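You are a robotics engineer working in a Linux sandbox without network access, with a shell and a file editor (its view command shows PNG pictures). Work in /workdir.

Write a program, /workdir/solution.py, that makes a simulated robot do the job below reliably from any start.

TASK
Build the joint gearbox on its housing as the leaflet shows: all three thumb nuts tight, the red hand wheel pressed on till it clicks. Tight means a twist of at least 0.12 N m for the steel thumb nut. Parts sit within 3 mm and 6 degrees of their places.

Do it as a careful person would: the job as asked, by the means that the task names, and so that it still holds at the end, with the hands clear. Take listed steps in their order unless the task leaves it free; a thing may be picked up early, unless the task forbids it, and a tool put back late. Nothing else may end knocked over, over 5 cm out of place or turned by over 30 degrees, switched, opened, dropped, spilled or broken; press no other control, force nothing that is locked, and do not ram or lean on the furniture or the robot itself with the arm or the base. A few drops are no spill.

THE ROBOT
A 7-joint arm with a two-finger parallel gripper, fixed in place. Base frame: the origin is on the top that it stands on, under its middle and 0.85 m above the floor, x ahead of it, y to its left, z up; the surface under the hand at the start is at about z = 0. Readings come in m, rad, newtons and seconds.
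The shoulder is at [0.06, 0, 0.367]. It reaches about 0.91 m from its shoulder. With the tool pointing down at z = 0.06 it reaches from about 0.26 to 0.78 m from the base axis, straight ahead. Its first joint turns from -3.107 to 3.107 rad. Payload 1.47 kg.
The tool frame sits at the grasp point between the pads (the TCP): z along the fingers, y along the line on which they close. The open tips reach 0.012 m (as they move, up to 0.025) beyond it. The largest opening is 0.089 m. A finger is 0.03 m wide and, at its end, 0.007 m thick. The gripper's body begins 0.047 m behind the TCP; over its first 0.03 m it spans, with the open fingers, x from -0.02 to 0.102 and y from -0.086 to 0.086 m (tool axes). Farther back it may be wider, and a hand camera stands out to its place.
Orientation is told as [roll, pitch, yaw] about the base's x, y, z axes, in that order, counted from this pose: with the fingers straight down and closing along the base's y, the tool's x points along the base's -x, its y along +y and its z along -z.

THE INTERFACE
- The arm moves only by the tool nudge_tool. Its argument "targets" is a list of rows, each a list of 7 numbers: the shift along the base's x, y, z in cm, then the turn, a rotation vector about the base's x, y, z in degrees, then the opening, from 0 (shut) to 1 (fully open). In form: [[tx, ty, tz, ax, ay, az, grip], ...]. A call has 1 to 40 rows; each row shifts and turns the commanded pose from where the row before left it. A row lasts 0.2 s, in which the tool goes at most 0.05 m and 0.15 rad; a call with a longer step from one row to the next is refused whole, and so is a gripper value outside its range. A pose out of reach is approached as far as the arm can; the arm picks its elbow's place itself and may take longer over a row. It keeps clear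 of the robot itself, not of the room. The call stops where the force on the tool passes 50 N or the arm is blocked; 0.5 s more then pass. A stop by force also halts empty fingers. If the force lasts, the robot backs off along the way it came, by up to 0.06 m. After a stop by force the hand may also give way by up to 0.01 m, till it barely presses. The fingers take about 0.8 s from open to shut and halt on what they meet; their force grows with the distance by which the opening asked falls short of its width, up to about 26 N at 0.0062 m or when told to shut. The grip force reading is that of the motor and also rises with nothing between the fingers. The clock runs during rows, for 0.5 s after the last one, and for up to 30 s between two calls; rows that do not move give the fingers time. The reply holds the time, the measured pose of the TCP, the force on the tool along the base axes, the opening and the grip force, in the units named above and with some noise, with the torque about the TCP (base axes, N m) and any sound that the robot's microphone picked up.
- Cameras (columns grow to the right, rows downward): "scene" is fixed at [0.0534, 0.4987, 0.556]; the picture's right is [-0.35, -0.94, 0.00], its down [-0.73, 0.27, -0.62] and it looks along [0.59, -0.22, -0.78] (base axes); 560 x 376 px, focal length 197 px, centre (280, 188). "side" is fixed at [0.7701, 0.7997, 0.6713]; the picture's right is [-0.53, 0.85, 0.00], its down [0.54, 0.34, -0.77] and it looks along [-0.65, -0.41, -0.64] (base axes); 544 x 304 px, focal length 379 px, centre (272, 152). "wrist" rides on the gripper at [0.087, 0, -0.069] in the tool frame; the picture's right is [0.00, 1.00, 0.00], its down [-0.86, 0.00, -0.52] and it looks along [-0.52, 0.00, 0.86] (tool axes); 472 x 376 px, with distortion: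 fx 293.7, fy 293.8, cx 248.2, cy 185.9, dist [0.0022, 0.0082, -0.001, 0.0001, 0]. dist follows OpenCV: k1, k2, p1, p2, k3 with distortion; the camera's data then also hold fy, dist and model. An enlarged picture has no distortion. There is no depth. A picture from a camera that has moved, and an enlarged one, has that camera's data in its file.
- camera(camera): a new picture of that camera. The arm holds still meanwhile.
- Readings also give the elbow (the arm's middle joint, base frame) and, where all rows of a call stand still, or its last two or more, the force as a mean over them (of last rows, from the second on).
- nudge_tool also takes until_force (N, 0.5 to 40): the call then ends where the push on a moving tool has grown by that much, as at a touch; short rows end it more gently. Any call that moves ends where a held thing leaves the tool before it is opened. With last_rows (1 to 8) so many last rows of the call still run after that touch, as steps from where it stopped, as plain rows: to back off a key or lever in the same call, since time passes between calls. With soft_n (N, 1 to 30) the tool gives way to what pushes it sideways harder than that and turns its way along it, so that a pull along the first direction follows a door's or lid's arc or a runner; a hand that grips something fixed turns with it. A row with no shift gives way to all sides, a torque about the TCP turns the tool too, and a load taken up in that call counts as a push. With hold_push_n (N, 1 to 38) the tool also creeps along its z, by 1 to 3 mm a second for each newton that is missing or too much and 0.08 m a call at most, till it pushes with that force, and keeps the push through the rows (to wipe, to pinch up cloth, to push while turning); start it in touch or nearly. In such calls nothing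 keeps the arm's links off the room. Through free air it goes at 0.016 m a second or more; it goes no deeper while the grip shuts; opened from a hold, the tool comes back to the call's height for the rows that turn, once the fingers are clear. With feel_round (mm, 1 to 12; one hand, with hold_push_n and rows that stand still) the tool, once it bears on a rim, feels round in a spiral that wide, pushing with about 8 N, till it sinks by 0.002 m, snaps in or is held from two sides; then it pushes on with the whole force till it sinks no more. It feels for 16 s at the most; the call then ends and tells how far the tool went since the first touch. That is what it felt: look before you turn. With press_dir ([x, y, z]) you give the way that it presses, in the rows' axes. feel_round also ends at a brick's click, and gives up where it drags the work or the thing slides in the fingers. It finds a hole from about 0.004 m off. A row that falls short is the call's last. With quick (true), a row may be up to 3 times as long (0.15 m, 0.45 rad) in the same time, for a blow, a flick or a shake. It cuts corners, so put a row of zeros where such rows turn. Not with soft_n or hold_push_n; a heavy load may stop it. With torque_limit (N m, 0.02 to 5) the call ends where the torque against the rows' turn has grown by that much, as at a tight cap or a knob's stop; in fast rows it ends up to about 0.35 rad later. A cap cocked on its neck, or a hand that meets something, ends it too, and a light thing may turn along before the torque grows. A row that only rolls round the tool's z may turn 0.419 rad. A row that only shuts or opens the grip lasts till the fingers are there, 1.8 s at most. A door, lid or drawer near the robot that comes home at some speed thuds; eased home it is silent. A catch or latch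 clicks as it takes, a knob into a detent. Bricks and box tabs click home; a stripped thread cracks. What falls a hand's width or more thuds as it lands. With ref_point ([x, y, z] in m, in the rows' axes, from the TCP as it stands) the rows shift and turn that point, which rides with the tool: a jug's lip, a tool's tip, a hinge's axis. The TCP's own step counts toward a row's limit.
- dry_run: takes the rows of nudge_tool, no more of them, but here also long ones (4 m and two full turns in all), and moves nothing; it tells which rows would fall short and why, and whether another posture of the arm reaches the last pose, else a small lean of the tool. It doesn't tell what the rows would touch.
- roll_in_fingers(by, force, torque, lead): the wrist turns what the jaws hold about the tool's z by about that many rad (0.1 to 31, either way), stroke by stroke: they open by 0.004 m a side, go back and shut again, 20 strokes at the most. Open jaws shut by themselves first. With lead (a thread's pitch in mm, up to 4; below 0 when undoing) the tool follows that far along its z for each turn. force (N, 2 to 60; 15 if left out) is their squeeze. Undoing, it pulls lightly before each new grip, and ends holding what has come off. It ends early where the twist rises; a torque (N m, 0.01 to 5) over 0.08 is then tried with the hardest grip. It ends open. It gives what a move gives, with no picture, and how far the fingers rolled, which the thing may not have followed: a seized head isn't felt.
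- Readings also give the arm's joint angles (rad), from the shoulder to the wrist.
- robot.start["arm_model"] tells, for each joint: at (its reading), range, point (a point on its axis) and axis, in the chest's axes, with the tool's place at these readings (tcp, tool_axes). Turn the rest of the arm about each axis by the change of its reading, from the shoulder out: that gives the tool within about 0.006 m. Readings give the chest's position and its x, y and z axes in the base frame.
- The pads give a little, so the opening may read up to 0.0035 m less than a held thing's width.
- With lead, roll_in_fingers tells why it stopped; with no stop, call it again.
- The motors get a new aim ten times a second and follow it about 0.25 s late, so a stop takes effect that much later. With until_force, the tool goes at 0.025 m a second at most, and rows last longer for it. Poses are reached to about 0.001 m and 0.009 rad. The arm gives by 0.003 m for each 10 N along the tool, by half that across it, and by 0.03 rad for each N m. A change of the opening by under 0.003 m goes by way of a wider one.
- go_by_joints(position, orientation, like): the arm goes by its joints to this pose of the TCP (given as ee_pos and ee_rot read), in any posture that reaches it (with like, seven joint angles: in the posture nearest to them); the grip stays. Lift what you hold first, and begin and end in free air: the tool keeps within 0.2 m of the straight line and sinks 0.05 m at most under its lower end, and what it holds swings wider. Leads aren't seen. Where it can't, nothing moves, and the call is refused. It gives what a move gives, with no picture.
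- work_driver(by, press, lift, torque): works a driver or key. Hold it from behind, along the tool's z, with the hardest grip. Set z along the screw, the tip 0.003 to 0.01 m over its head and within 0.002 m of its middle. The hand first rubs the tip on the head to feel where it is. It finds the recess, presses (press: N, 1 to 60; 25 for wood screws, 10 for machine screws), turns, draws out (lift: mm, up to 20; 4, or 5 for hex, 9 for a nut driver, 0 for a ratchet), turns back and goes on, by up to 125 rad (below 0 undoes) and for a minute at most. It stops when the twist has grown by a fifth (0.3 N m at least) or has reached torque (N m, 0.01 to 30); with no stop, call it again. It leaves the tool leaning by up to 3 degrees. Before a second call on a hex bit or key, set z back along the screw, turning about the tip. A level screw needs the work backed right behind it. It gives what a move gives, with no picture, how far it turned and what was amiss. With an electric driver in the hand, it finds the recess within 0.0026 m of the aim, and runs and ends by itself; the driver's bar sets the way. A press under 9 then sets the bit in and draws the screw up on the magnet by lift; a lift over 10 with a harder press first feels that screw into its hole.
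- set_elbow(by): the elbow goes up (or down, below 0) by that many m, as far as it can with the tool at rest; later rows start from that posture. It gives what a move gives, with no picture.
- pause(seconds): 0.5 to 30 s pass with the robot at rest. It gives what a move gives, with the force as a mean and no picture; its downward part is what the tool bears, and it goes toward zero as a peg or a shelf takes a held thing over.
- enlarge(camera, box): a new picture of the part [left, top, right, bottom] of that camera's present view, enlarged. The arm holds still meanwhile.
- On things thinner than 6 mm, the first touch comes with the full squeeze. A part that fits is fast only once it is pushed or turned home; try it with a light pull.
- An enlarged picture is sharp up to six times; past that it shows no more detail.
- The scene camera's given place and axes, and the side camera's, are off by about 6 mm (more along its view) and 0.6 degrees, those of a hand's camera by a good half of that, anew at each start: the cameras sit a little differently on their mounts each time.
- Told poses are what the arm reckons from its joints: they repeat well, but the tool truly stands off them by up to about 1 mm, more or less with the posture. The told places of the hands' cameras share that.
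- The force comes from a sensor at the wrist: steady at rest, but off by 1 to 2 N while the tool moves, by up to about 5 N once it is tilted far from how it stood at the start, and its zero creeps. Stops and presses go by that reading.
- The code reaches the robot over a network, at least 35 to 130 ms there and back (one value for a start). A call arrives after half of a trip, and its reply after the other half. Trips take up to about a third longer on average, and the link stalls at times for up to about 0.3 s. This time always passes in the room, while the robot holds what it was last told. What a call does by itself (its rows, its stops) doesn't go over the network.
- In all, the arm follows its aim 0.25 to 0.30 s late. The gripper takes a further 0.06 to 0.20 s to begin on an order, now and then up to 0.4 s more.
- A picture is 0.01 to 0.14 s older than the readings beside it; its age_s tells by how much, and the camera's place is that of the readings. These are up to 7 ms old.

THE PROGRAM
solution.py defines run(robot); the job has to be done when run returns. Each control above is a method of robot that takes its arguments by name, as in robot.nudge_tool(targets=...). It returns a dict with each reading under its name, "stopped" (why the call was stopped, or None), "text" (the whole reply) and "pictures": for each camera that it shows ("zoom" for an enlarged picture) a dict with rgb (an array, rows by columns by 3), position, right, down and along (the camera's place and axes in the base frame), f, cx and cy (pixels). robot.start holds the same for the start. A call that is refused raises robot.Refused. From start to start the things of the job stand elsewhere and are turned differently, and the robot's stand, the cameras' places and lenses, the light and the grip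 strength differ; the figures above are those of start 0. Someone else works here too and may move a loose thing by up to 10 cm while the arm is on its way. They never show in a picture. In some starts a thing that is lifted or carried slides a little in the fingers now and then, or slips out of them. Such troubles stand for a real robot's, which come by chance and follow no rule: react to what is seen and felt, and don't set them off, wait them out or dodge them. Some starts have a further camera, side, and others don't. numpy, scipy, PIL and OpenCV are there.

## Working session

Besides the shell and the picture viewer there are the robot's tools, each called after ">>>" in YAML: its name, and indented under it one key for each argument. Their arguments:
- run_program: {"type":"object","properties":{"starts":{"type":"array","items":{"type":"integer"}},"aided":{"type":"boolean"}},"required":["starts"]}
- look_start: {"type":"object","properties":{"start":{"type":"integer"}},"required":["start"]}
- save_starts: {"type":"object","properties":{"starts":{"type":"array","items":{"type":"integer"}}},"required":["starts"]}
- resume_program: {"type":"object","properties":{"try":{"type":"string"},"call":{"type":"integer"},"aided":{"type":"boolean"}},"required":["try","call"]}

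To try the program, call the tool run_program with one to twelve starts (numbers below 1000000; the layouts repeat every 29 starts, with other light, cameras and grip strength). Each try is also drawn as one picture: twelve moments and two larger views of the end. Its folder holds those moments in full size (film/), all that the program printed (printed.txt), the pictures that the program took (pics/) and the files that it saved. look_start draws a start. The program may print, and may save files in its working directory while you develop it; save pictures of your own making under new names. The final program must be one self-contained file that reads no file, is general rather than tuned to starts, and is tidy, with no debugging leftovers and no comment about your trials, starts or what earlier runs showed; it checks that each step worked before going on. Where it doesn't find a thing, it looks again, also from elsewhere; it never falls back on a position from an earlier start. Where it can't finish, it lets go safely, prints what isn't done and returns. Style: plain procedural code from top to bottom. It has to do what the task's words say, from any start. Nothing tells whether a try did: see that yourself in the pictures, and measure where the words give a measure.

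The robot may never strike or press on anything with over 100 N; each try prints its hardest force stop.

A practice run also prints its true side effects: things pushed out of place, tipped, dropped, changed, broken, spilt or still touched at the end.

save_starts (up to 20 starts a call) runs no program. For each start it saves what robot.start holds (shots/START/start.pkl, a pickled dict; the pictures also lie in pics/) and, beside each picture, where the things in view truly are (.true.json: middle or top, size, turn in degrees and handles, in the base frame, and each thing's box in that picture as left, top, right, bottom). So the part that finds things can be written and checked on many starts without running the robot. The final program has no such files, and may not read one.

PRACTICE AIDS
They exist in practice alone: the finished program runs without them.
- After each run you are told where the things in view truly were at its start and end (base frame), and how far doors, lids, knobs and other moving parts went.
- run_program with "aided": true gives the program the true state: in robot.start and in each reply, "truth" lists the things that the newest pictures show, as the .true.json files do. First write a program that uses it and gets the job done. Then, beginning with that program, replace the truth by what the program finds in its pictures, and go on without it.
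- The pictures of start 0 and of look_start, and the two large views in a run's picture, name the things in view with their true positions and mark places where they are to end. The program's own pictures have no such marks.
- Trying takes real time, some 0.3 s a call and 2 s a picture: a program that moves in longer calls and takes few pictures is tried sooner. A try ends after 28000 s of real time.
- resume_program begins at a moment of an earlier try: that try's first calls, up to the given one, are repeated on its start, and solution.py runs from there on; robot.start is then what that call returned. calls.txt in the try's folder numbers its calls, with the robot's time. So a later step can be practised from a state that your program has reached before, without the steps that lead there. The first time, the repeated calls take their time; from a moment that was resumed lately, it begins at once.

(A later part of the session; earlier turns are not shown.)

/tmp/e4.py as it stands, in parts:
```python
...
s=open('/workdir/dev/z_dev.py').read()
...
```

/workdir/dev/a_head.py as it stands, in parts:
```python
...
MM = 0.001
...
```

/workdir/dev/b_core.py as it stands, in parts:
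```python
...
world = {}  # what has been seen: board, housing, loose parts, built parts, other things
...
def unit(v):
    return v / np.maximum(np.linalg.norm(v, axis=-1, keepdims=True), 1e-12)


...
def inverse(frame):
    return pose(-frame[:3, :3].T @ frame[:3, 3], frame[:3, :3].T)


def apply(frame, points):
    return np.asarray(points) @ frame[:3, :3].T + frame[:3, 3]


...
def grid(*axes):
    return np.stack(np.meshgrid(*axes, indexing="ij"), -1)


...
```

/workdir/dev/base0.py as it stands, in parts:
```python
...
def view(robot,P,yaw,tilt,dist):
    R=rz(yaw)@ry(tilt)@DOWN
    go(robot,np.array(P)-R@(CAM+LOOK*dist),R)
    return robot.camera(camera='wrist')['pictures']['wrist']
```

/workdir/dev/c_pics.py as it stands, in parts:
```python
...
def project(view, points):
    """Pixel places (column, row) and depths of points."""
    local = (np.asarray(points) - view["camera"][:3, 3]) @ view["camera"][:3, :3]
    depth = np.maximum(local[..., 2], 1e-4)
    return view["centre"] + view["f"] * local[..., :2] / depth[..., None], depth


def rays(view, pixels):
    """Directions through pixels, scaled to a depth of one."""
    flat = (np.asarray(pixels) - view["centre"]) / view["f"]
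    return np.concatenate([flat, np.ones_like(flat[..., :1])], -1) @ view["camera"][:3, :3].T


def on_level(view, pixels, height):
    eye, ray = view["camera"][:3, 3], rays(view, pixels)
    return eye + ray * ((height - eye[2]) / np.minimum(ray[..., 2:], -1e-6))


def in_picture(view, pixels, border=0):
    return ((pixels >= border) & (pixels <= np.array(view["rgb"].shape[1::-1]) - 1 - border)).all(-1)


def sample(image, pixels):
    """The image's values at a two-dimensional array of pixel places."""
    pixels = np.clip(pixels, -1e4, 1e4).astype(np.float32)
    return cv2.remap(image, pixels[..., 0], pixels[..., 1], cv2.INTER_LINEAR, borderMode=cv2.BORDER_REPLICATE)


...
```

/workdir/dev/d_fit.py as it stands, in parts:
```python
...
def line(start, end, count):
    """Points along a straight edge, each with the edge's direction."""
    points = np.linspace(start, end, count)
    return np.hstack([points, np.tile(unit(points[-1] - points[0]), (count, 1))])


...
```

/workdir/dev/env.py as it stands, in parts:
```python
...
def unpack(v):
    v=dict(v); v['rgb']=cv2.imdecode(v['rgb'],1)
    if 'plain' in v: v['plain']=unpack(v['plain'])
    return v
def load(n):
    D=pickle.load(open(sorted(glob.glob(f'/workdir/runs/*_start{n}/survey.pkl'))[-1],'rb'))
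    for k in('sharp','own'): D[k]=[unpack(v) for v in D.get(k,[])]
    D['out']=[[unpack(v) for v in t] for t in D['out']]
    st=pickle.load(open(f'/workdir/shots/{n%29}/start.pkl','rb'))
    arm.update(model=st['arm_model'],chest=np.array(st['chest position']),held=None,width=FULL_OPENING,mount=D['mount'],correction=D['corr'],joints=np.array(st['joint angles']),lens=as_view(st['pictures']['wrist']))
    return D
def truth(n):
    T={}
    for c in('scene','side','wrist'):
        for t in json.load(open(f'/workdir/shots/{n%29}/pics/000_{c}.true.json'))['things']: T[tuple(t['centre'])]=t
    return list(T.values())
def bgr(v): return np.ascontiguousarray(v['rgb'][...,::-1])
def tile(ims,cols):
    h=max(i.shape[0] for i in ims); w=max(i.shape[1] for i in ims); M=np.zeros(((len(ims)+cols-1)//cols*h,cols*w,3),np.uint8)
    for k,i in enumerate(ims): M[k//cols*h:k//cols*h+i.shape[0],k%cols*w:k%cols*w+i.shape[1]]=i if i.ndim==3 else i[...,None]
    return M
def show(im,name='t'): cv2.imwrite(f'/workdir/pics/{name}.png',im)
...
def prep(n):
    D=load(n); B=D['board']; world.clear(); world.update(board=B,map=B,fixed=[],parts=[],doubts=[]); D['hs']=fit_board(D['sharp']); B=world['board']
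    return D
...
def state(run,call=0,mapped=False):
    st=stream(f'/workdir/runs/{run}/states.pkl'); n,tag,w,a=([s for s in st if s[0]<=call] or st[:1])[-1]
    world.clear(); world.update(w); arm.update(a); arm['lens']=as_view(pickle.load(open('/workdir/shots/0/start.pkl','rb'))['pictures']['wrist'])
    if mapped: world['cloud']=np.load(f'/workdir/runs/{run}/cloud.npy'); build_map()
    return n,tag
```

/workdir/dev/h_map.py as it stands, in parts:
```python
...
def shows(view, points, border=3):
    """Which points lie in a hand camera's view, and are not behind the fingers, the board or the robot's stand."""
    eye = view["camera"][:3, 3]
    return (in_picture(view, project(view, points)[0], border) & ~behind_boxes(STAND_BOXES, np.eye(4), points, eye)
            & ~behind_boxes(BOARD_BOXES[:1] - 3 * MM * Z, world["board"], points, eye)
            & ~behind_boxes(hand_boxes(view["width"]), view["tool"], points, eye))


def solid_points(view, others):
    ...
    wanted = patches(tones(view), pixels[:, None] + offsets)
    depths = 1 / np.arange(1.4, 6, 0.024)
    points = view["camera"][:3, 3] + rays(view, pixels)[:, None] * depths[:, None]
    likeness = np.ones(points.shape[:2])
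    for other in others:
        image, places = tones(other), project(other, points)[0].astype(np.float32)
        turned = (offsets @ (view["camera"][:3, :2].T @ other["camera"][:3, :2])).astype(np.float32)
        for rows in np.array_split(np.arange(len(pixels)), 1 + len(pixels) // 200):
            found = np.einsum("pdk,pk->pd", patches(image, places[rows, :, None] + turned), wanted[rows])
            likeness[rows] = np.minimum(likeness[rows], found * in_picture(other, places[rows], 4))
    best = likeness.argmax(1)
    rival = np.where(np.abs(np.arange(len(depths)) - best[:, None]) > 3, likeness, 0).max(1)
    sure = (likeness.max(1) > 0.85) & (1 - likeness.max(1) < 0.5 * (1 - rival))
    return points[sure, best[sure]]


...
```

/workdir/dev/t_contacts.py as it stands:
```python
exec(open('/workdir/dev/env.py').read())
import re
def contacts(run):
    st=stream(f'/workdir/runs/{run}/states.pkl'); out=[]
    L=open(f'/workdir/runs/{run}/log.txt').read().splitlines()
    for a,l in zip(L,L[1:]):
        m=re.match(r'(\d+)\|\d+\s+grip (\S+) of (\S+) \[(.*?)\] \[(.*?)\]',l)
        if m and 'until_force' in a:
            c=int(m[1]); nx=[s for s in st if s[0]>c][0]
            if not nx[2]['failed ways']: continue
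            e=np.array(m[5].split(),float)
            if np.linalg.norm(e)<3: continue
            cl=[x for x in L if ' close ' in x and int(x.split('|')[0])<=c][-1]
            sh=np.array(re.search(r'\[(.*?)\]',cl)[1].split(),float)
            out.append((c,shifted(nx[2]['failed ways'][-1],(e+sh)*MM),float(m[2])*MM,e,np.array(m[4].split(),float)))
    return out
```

View /workdir/pics/t.png

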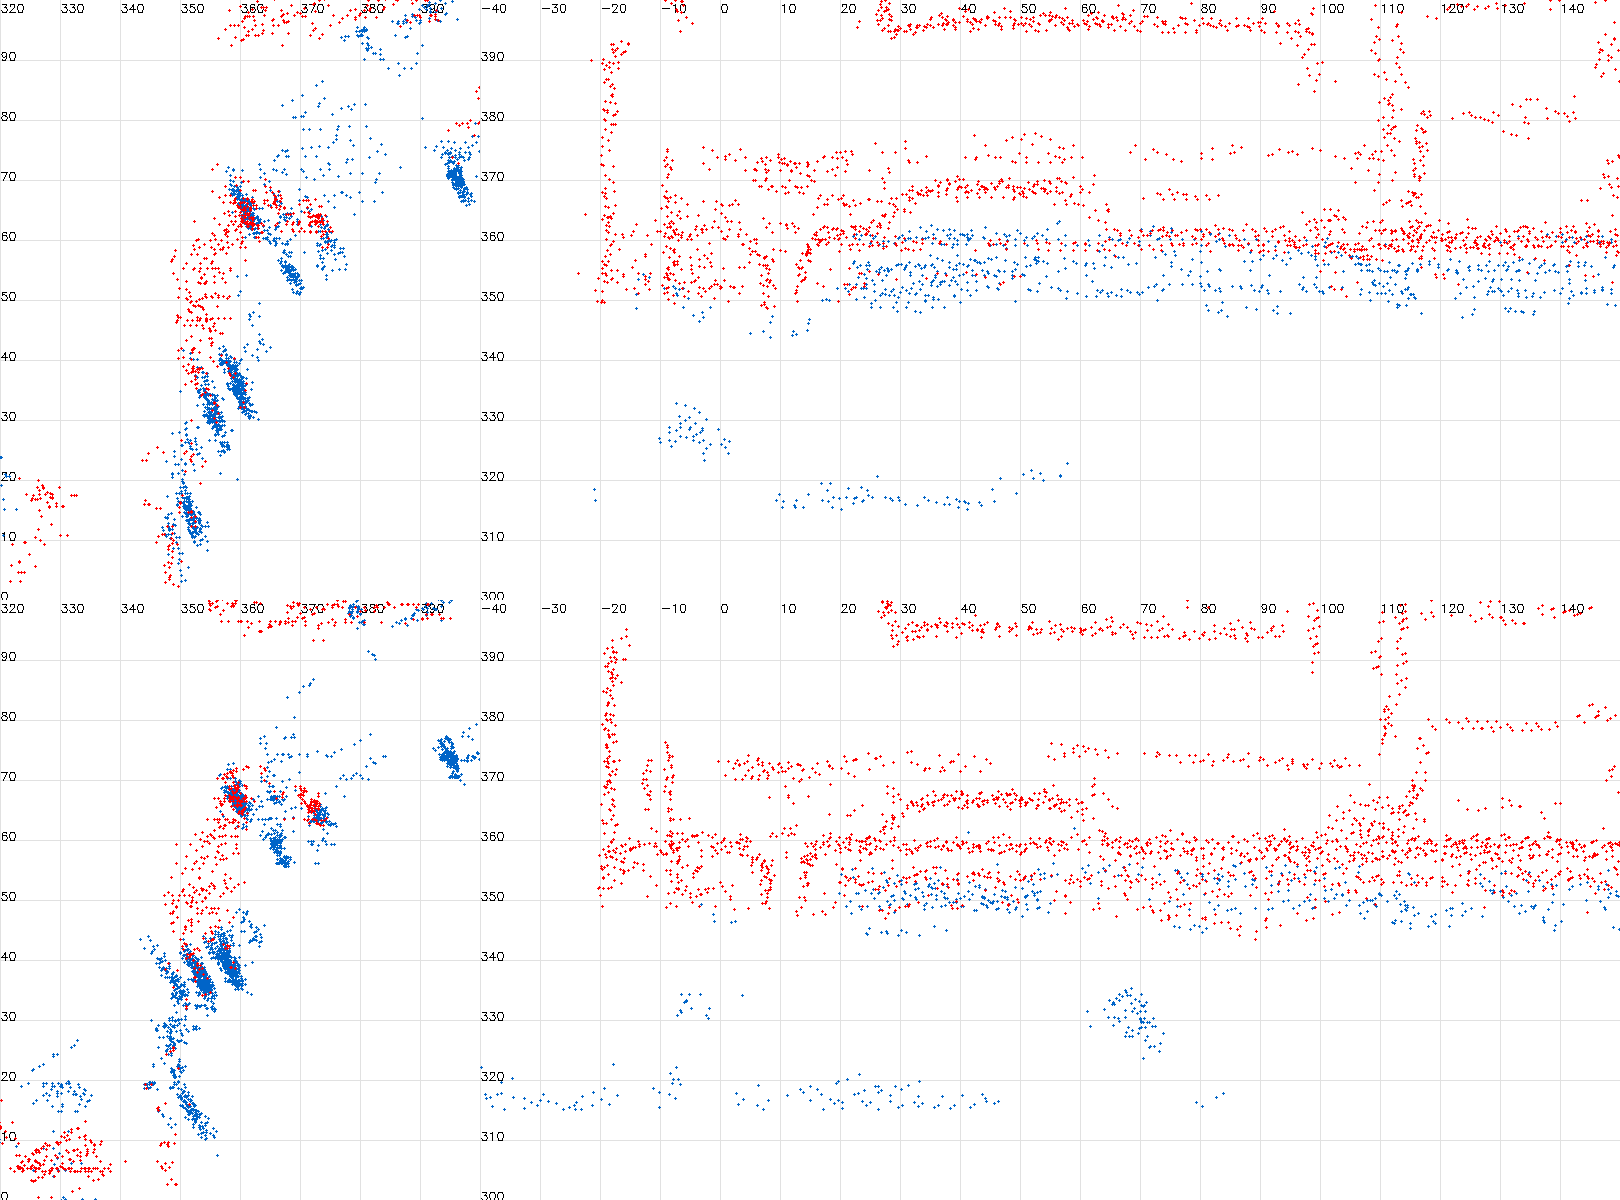

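View /workdir/pics/u.png

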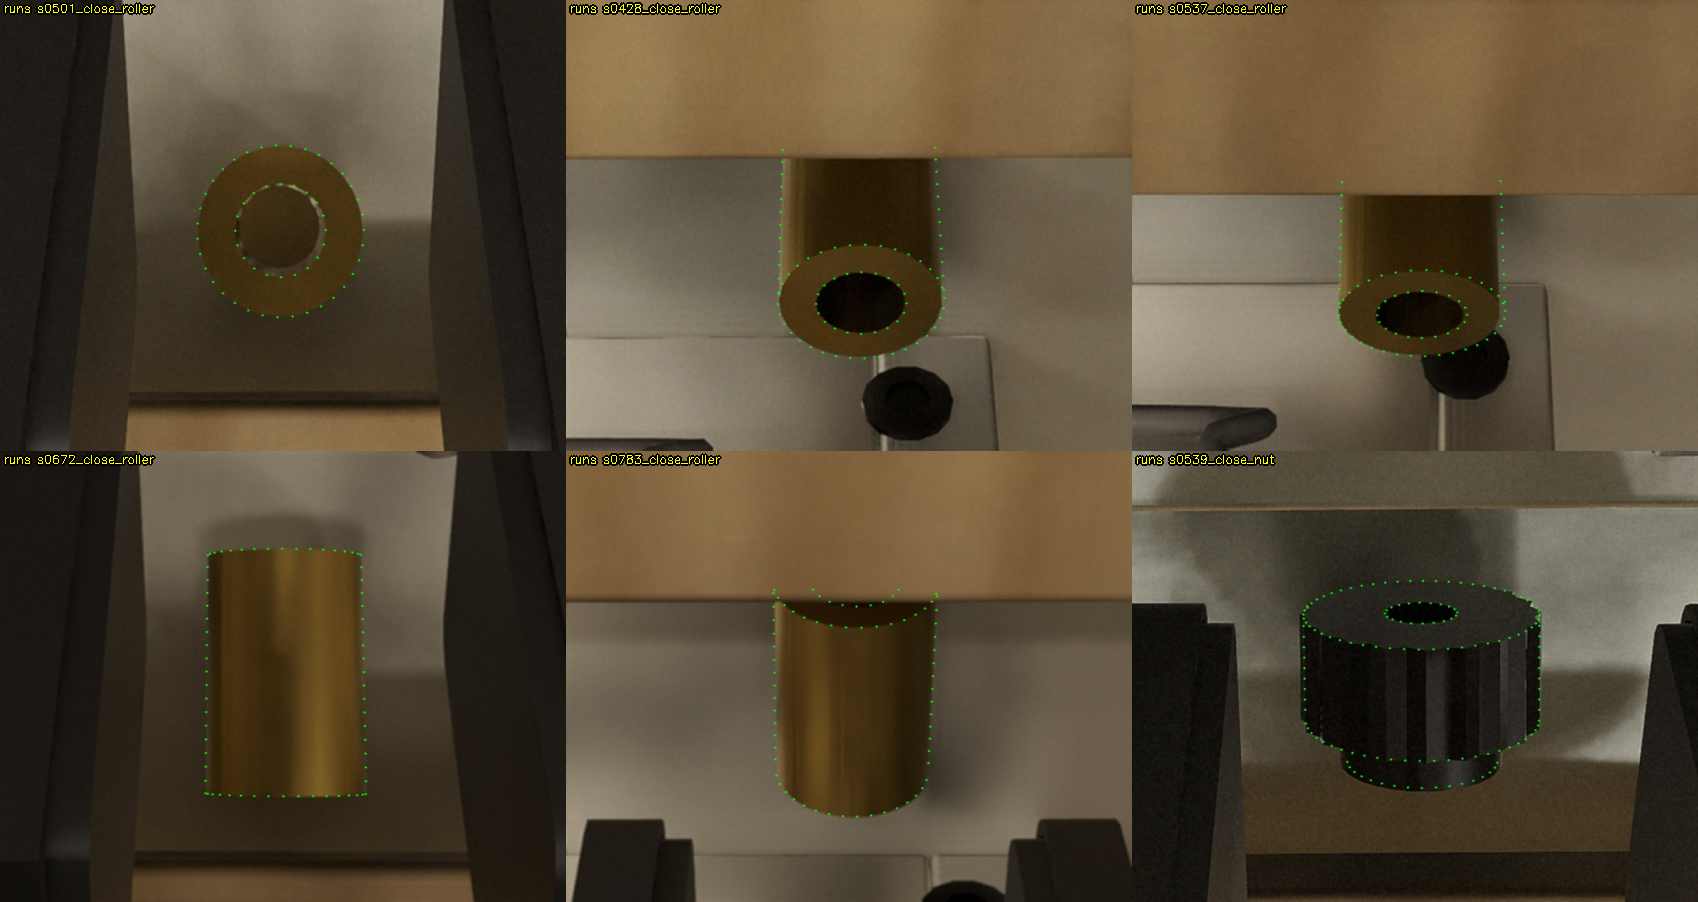

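```bash
cd /workdir && cat > /tmp/a.py <<'E'
exec(open('/workdir/dev/t_contacts.py').read())
ims=[]
D=prep(57); B=world['board']
V=D['sharp'][4:]
for run,call in(('011_start57',460),('011_start40',667)):
    state(run,call)
    for v in pickle.load(open(f'/workdir/runs/{run}/look{call:04d}.pkl','rb'))[3]:
        v=unpack(v); v['B']=world['board']; V.append(v)
for v in V:
    B=v.get('B',B); place=apply(B,[0.01,0.345,0.04])
    eye=apply(inverse(B),v['camera'][:3,3])
    g=grid(np.linspace(-0.03,0.05,440),np.linspace(0.39,0.31,440),[0.04])[:,:,0].transpose(1,0,2)
    im=sample(bgr(v),project(v,apply(B,g))[0]); cv2.putText(im,str((eye*1e3).round()),(0,430),0,.5,(0,0,255)); ims.append(im)
show(tile(ims[:8],4))
E
OMP_NUM_THREADS=4 python3 /tmp/a.py
```

```text
(no output)
```

View /workdir/pics/t.png

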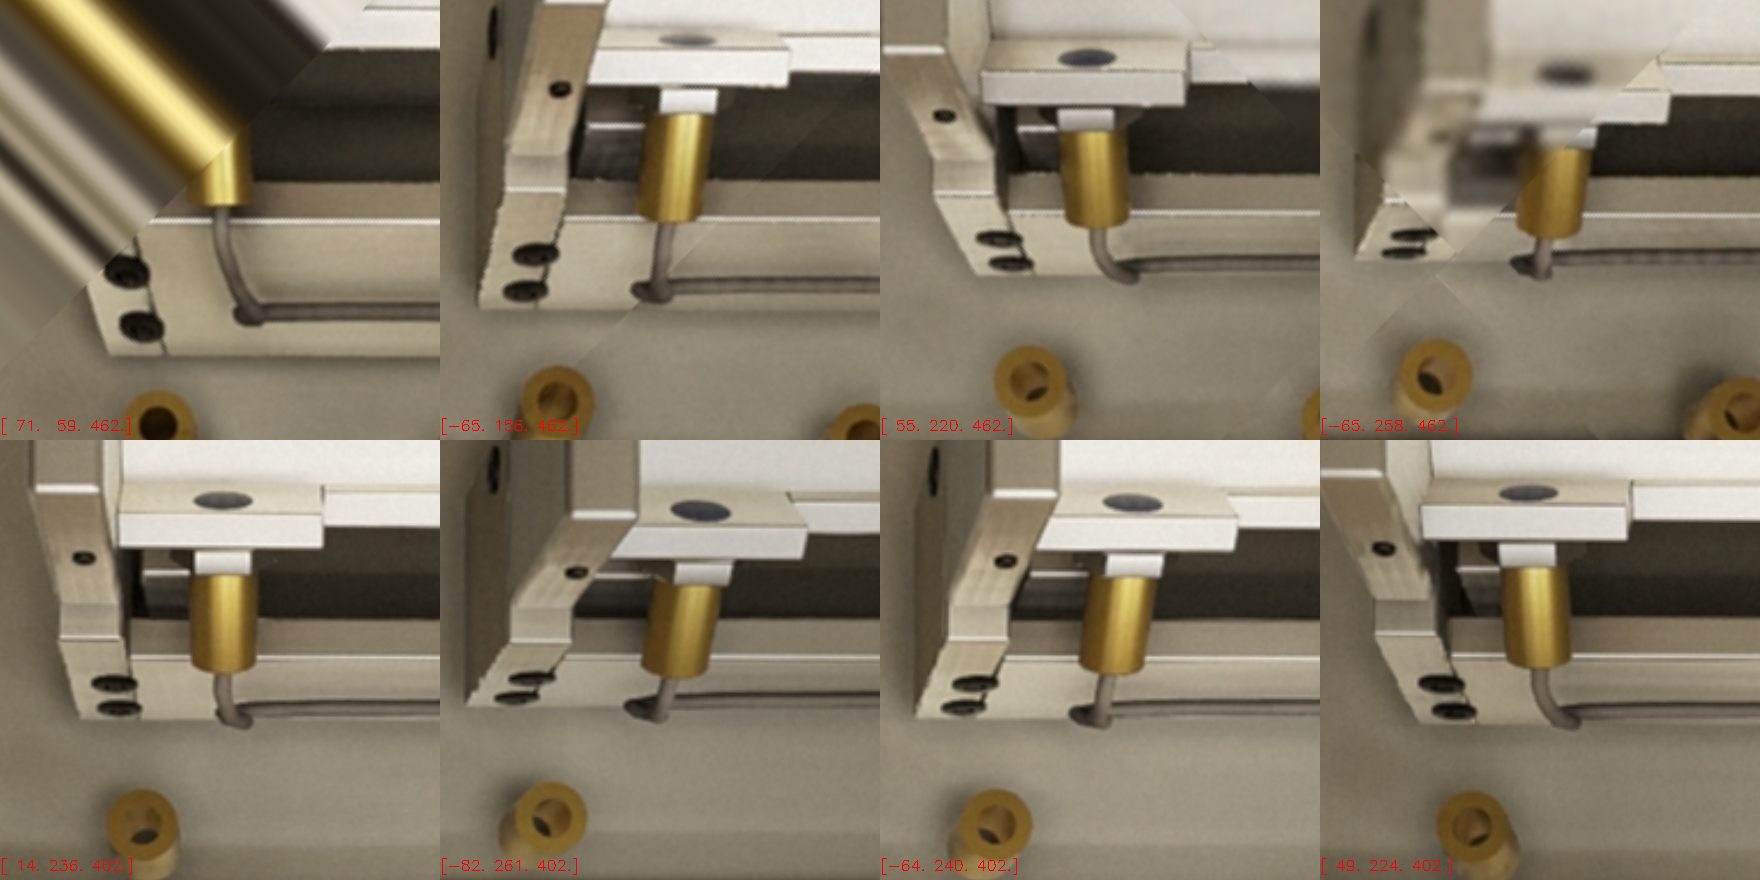

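```bash
cd /workdir; cat > /tmp/a.py <<'E'
exec(open('/workdir/dev/env.py').read())
for n in range(29):
    T=truth(n); ring=[t for t in T if 'cover ring' in t['name']]
    if not ring or n in(16,): print(n,'-'); continue
    o=np.array(ring[0]['centre'])-[0.055,-0.235,0]
    out=[]
    for t in T:
        p=(np.array(t['centre'])-o*[1,1,0])*1e3
        if p[1]>305 and p[0]>-60: out.append('%s(%d,%d,%d t%d)'%(t['name'].split()[-1][:6] if not t['name'][-1].isdigit() else t['name'],p[0],p[1],p[2],t['tilt']))
    print(n,' '.join(out))
E
OMP_NUM_THREADS=4 python3 /tmp/a.py
cat > dev/t_plot.py <<'E'
def plot(P,ax,rng,col,im=None,r=1,s=5):
    if im is None:
        im=np.full(((rng[3]-rng[2])*s,(rng[1]-rng[0])*s,3),255,np.uint8)
        for a in range(rng[0],rng[1],10): cv2.line(im,((a-rng[0])*s,0),((a-rng[0])*s,2000),(225,)*3); cv2.putText(im,str(a),((a-rng[0])*s,12),0,.4,(0,0,0))
        for a in range(rng[2],rng[3],10): cv2.line(im,(0,(rng[3]-a)*s),(2000,(rng[3]-a)*s),(225,)*3); cv2.putText(im,str(a),(0,(rng[3]-a)*s),0,.4,(0,0,0))
    for p in P: cv2.circle(im,(int((p[ax[0]]-rng[0])*s),int((rng[3]-p[ax[1]])*s)),r,col,-1)
    return im
E
cat > /tmp/b.py <<'E'
exec(open('/workdir/dev/env.py').read()); exec(open('/workdir/dev/t_plot.py').read())
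from itertools import combinations
def pts(view, others, place):
    def tones(of): return cv2.GaussianBlur(np.sqrt(of["rgb"].astype(np.float32).mean(2)), (0, 0), 0.6)
    def patches(image, pixels):
        values = sample(image, pixels.reshape(len(pixels), -1, 2)).reshape(pixels.shape[:-1])
        return unit(values - values.mean(-1, keepdims=True))
    pixels = np.argwhere(cv2.Canny((16 * tones(view)).astype(np.uint8), 25, 50, L2gradient=True))[:, ::-1]
    pixels = pixels[shows(view, view["camera"][:3, 3] + 0.25 * rays(view, pixels), 5)]
    pixels = pixels[np.linalg.norm((on_level(view,pixels,0.03)-place)[:,:2],axis=1)<0.05]
    if not len(pixels): return np.zeros((0,3))
    offsets = grid(np.arange(-2, 3), np.arange(-2, 3)).reshape(-1, 2) * 1.7
    wanted = patches(tones(view), pixels[:, None] + offsets)
    H=np.arange(-0.004,0.1,0.001)
    points = np.stack([on_level(view,pixels,h) for h in H],1)
    L=[]
    for other in others:
        image, places = tones(other), project(other, points)[0].astype(np.float32)
        turned = (offsets @ (view["camera"][:3, :2].T @ other["camera"][:3, :2])).astype(np.float32)
        L.append(np.einsum("pdk,pk->pd", patches(image, places[:, :, None] + turned), wanted)* in_picture(other, places, 4))
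    likeness=np.sort(L,0)[-2]
    best = likeness.argmax(1)
    rival = np.where(np.abs(np.arange(len(H)) - best[:, None]) > 4, likeness, 0).max(1)
    sure = (likeness.max(1) > 0.85) & (1 - likeness.max(1) < 0.5 * (1 - rival))
    return points[sure, best[sure]]
ims=[]
for n in (57,40,29):
    D=prep(n); B=world['board']; place=apply(B,[0.0,0.325,0.02]); t=time.time()
    V=[v for v in D['sharp'] if shows(v,place[None],20)[0]]
    clouds=[pts(v,[o for o in V if o is not v],place) for v in V]
    P=np.vstack(clouds); votes=sum(cKDTree(c).query(P,distance_upper_bound=2*MM)[0]<1 for c in clouds if len(c))
    raw=apply(inverse(B),P[votes>=3])*1e3; print(n,len(V),len(P),len(raw),time.time()-t)
    m=(raw[:,0]>5)&(raw[:,0]<15)
    a=plot(raw[~m],(1,2),(300,400,0,100),(200,100,0)); plot(raw[m],(1,2),(300,400,0,100),(0,0,255),a)
    b=plot(raw[(raw[:,2]<35)&(raw[:,2]>10)],(0,1),(-60,80,300,400),(200,100,0)); plot(raw[raw[:,2]>35],(0,1),(-60,80,300,400),(0,0,255),b)
    ims.append(np.hstack([a,b]))
show(tile(ims,1))
E
OMP_NUM_THREADS=4 python3 /tmp/b.py
```

```text
0 nut(52,327,10 t90)
1 
2 roller(63,321,10 t0) nut(97,321,7 t0)
3 roller(133,317,10 t0)
4 roller(63,327,10 t0) roller(16,329,10 t0)
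5 roller(123,318,10 t0) roller(74,321,7 t90) nut(6,325,7 t0)
6 roller(35,333,7 t90)
7 nut(29,320,11 t57)
8 nut(-17,324,7 t0)
9 
10 
11 roller(0,325,7 t90) roller(67,330,10 t0)
12 roller(-21,320,7 t90)
13 
14 roller(74,331,10 t0) nut(-50,326,7 t0)
15 roller(43,331,10 t0)
16 -
17 roller(159,319,10 t0) roller(41,327,10 t0) roller(104,330,10 t0)
18 roller(-41,324,7 t90)
19 
20 roller(137,322,10 t0)
21 roller(132,336,10 t0)
22 roller(97,331,7 t90) nut(126,333,7 t0)
23 roller(84,326,10 t0)
24 roller(12,308,28 t0)
25 
26 roller(-47,373,10 t0)
27 roller(92,335,10 t0)
28 roller(52,317,10 t0) roller(-6,324,10 t0)
57 5 3465 2382 3.3732783794403076
40 3 2461 1383 1.185964822769165
29 5 4915 4118 3.3378279209136963
```

View /workdir/pics/t.png

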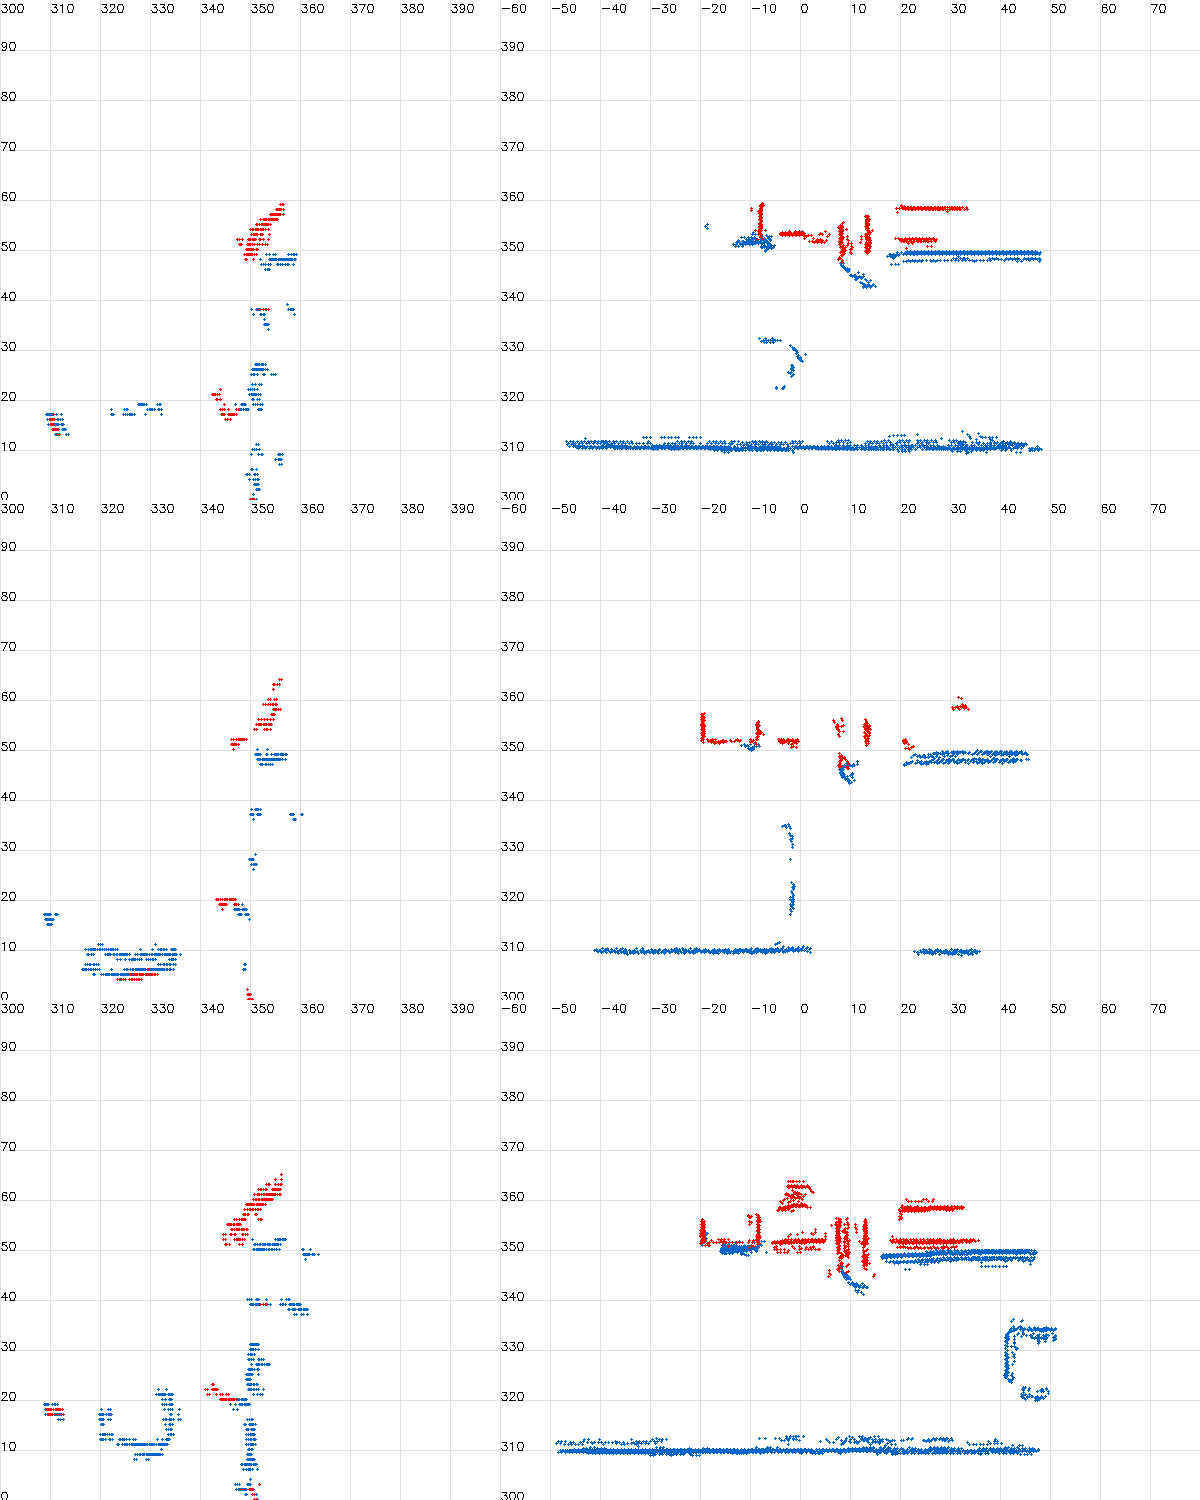

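>>> save_starts:
  starts: [45,74,103,41]

```text
shots/45: start.pkl, pics/000_scene.true.json, pics/000_wrist.true.json, pics/000_side.true.json
shots/74: start.pkl, pics/000_scene.true.json, pics/000_wrist.true.json, pics/000_side.true.json
shots/103: start.pkl, pics/000_scene.true.json, pics/000_wrist.true.json, pics/000_side.true.json
shots/41: start.pkl, pics/000_scene.true.json, pics/000_wrist.true.json, pics/000_side.true.json
```

```bash
cd /workdir; cat dev/t_fake.py dev/fake.py fk.sh dev/t_find.py dev/t_plan.py; cat > /tmp/a.py <<'E'
exec(open('/workdir/dev/env.py').read())
for n in list(range(29))+[45,74,103,41]:
    s=pickle.load(open(f'/workdir/shots/{n}/start.pkl','rb'))
    if n in(0,12,16,45,74,103,41): print(n,s['ee_pos'],s['ee_rot'],s['joint angles'],s['chest position'],list(s['pictures']))
E
python3 /tmp/a.py; ls runs/011_start45 runs/011_start45/pics
```

```text
"""runs the job steps on the kinematic stand-in, with vision stubbed out"""
exec(open('/workdir/dev/env.py').read())
import fake
os.environ['STRICT']='1'
n=int(sys.argv[1]); os.makedirs(f'/tmp/w{n}',exist_ok=True); os.chdir(f'/tmp/w{n}'); os.system('rm -f *')
R=fake.Fake(S,n); f0=S.fit; full=len(sys.argv)>2
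if full:
    S.fit=lambda e,fr,*a,**k:(f0(e,fr,*a,**k) and fr,0.9); sv=S.survey; S.solid_cloud=lambda t:np.load(f'/workdir/dev/cache/cloud{n}.npy'); S.spot_parts=lambda *a:0
else:
    S.fit=lambda e,fr,*a,**k:(fr,0.9); sv=lambda:glide(shifted(arm['tool'],Z*0.05)); S.snap=lambda *a:0; S.cut_out=lambda *a:0; S.edges_among=lambda t:lambda *a:np.zeros((1,6))
    def fa(part,radius=0):
        S.log('FIND AGAIN'); part['pose']=grounded(part['kind'],shifted(part['pose'],Z*0.005))
        if radius==0.08: part.update(pose=seat_for(part),built=True)
    S.find_again=fa
S.colour_overlap=lambda *a:1; S.right_way_round=lambda f,v:f
ins=S.inspect
def inspect(p):
    ins(p)
    if p['kind']=='nut' and not p.get('seen'): p['pose']=shifted(p['pose'],Z*0.006); p['seen']=1
    return True
S.inspect=inspect
def survey():
    sv(); world.update(pickle.load(open(f'/tmp/world{n}.pkl','rb'))); build_map()
    for p in world['parts']: p['pose']=grounded(p['kind'],p['pose']); p['built']=False
    if full: look_for('nut',np.array([.3,.6,0]),0.13)
    return True
S.survey=survey
t=time.time(); S.run(R); print(n,'calls',R.n,'pics',R.pics,'sim %.0f'%R.t,'cpu %.0f'%(time.time()-t))
"""kinematic stand-in for the robot, to check code paths offline"""
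import pickle, numpy as np
from scipy.spatial.transform import Rotation
class Fake:
    class Refused(Exception): pass
    def __init__(s,S,n):
        s.S=S; s.start=pickle.load(open(f'/workdir/shots/{n%29}/start.pkl','rb')); s.q=np.array(s.start['joint angles']); s.w=s.last=0.0888; s.n=0; s.pics=0; s.t=0; s.strokes=0; s.tw=0; s.text=''
        s.T=S.pose(s.start['ee_pos'],Rotation.from_euler('xyz',s.start['ee_rot']).as_matrix()@S.TOOL_DOWN)
    def rep(s,stopped=None):
        s.n+=1
        if s.w: s.last=s.w
        return {'ee_pos':s.T[:3,3].copy(),'ee_rot':Rotation.from_matrix(s.T[:3,:3]@s.S.TOOL_DOWN).as_euler('xyz'),'joint angles':s.q.copy(),'grip_width':s.w or s.last-s.S.PLAY,'ft_force':[0,0,0],'torque':[0,0,s.tw if not s.w else 0],'grip_force':0,'stopped':stopped,'text':s.text,'clock':0}
    def nudge_tool(s,targets,**k):
        assert 1<=len(targets)<=40; s.t+=0.6; s.text='heard: snap' if k.get('until_force',0)>20 else ''
        for r in targets:
            v=np.radians(r[3:6]); d=np.linalg.norm(r[:3]); assert d<=5 and 0<=r[6]<=1,r
            assert np.linalg.norm(v)<=0.15 or np.linalg.norm(v)<=0.419 and d<1e-6 and np.linalg.norm(np.cross(v,s.T[:3,2]))<1e-3,r
            s.T=s.S.pose(s.T[:3,3]+np.array(r[:3])/100,s.S.turn(v)@s.T[:3,:3]); s.w=r[6]*0.0889; s.t+=max(0.2,d/2.5*('until_force' in k))
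            if d>0.5 or np.linalg.norm(v)>0.03: s.q=s.S.solve_joints(s.T[None],s.q[None],4)[0][0]
        s.q=s.S.solve_joints(s.T[None],s.q[None])[0][0]
        if 'torque_limit' in k:
            s.strokes+=1; s.tw=0.2*(s.strokes%7==0)
            if s.tw: return s.rep('torque')
        return s.rep()
    def go_by_joints(s,position,orientation,like):
        s.t+=1+np.abs(s.q-like).max()/0.9; s.text=''
        s.T=s.S.pose(position,Rotation.from_euler('xyz',orientation).as_matrix()@s.S.TOOL_DOWN); s.q=np.array(like); return s.rep()
    def pic(s):
        p=dict(s.start['pictures']['wrist']); C=s.T@s.S.arm['mount']; s.pics+=1
        p.update(position=C[:3,3],right=C[:3,0],down=C[:3,1],along=C[:3,2]); return p
    def camera(s,camera): return {**s.rep(),'pictures':{camera:s.pic() if camera=='wrist' else s.start['pictures'][camera]}}
    def enlarge(s,camera,box):
        assert box[0]>=0 and box[1]>=0 and box[2]<=472 and box[3]<=376
        p=s.pic(); k=472/(box[2]-box[0]); p.update(f=p['f']*k,cx=(p['cx']-box[0])*k,cy=(p['cy']-box[1])*k,dist=None); return {**s.rep(),'pictures':{'zoom':p}}
#!/bin/bash
export OMP_NUM_THREADS=1 OPENBLAS_NUM_THREADS=1
printf '%s\n' "$@" | xargs -P2 -I{} sh -c 'timeout 280 python3 /workdir/dev/t_fake.py {} > /tmp/fk{}.out 2>&1'
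for n in "$@"; do tail -4 /tmp/fk$n.out | grep -v "is built"; grep -E "\|[0-9]+ +[A-Z]{2}|tight|no goal|rows|swing" /tmp/w$n/log.txt | grep -vE "HEARD|tilt 0  lean [0-9]+ slant [0-9]+ cost [01]\." | sed -E 's/\.[0-9]+( |\])/\1/g; s/ +/ /g' | cut -c1-200; done
exec(open('/workdir/dev/env.py').read())
for n in map(int,sys.argv[1:]):
    t=time.time(); D=prep(n); B=world['board']; T=truth(n); cloud(n,D); t=time.time()
    places=apply(B,grid(np.arange(-.22,.22,.003),np.arange(-.40,.40,.003),np.arange(.005,.051,.005)))
    spot_parts(D['sharp'],places,COUNTS)
    print(n,'%.0fs'%(time.time()-t),end='')
    for k in COUNTS:
        s='';bad=0
        for p in world['tried']:
            if p['kind']==k:
                m=match(p,T); acc=any(p is q for q in world['parts']); tl=angle_between(p['pose'][:3,2],Z)/DEG
                if acc and m and m[0]<(6 if k=='shaft' else 4) and min(abs(tl-m[1]),abs(180-tl-m[1]) if k in TWO_FACED else 99)<6: s+=' %.2f'%p['score']
                elif acc: s+=' [%.2f t%.0f z%.0f %s]'%(p['score'],tl,middle_of(p)[2]*1e3,'e%.1f t%d'%m[:2] if m else '?')
                elif not m: bad=max(bad,p['score'])
        print(' ',k,s,'(%.2f)'%bad if bad else '',end=';')
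    print()
    pickle.dump(dict(world),open(f'/tmp/world{n}.pkl','wb'))
exec(open('/workdir/dev/env.py').read())
for n in map(int,sys.argv[1:]):
    D=load(n); del D; world.clear(); world.update(pickle.load(open(f'/tmp/world{n}.pkl','rb'))); t=time.time(); build_map(); print(n,'map %.1f'%(time.time()-t),end=' '); H=world['housing']; t=time.time()
    for kind in ('shaft','bearing','disc','roller','ring','nut','flange','wheel'):
        for k,p in enumerate(sorted([p for p in world['parts'] if p['kind']==kind],key=lambda p:-p['pose'][2,2])):
            xy=PINS[k] if kind=='roller' else STUDS[k] if kind=='nut' else (3,0) if kind in('bearing','disc') else (0,0)
            z=dict(ring=20,nut=28,flange=2,wheel=41).get(kind,0)
            seats=np.array([H@pose(np.array([*xy,z])*MM)@spun(a) for a in np.arange(0,2*np.pi-1e-6,REPEATS.get(kind,15*DEG))])
            w=plan_move(p,seats,0.05)
            L=apply(inverse(world['board']),middle_of(p))
            if not w: print('\n   NONE',kind,L,'t%.0f'%(angle_between(p['pose'][:3,2],Z)/DEG),end='')
            elif not w['direct'] or w['cost']>2.5 or w['lean']>0.2: print('\n  ',kind,L,'t%.0f'%(angle_between(p['pose'][:3,2],Z)/DEG),'direct' if w['direct'] else 'stage t%.0f'%(angle_between(w['goals'][0][:3,2],Z)/DEG),'lean %.0f aside %.0f slant %.0f cost %.1f'%(w['lean']/DEG,w['aside']*1e3,angle_between(w['tool'][:3,2],-Z)/DEG,w['cost']),end='')
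            p['pose']=seats[0]
    print('\n   %.0fs'%(time.time()-t))
0 [0.4164, 0.2321, 0.3152] [0.0, -0.002, -0.002] [0.569, -0.133, 0.009, 2.222, 0.0, 1.052, -2.564] [-0.0001, -0.0001, 0.367] ['scene', 'wrist', 'side']
12 [0.2129, 0.4587, 0.2645] [0.0, 0.0, 0.0] [1.145, 0.115, 0.106, 2.091, -0.016, 0.935, -1.881] [0.0001, 0.0, 0.3669] ['scene', 'wrist', 'side']
16 [0.4846, 0.2239, 0.2675] [0.0, 0.0, 0.0] [0.106, 0.108, 0.387, 2.1, -0.051, 0.942, -2.62] [-0.0001, 0.0002, 0.3669] ['scene', 'wrist', 'side']
45 [0.4787, 0.0001, 0.3177] [0.0, 0.0, 0.0] [-1.606, 0.799, 1.894, 2.18, -0.768, 1.356, -2.527] [-0.0002, 0.0, 0.3669] ['scene', 'wrist', 'side']
74 [0.4517, 0.1089, 0.3295] [0.0, 0.0, 0.0] [1.628, -0.628, -1.148, 2.22, -0.597, 1.269, -2.377] [0.0, 0.0001, 0.367] ['scene', 'wrist', 'side']
103 [0.4673, 0.2589, 0.2662] [0.0, 0.0, 0.002] [0.168, 0.119, 0.41, 2.093, -0.059, 0.941, -2.532] [0.0, 0.0, 0.367] ['scene', 'wrist', 'side']
41 [0.0456, 0.4294, 0.2784] [0.0, 0.0, 0.002] [1.504, -0.075, 0.098, 2.271, 0.009, 0.944, -1.546] [-0.0001, -0.0001, 0.3671] ['scene', 'wrist', 'side']
runs/011_start45:
calls.txt
film
film.png
log.txt
pics
printed.txt
solution.py
survey.pkl

runs/011_start45/pics:
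000_scene.json
000_scene.png
000_side.json
000_side.png
000_wrist.json
000_wrist.png
001_scene.json
001_scene.png
002_side.json
002_side.png
```

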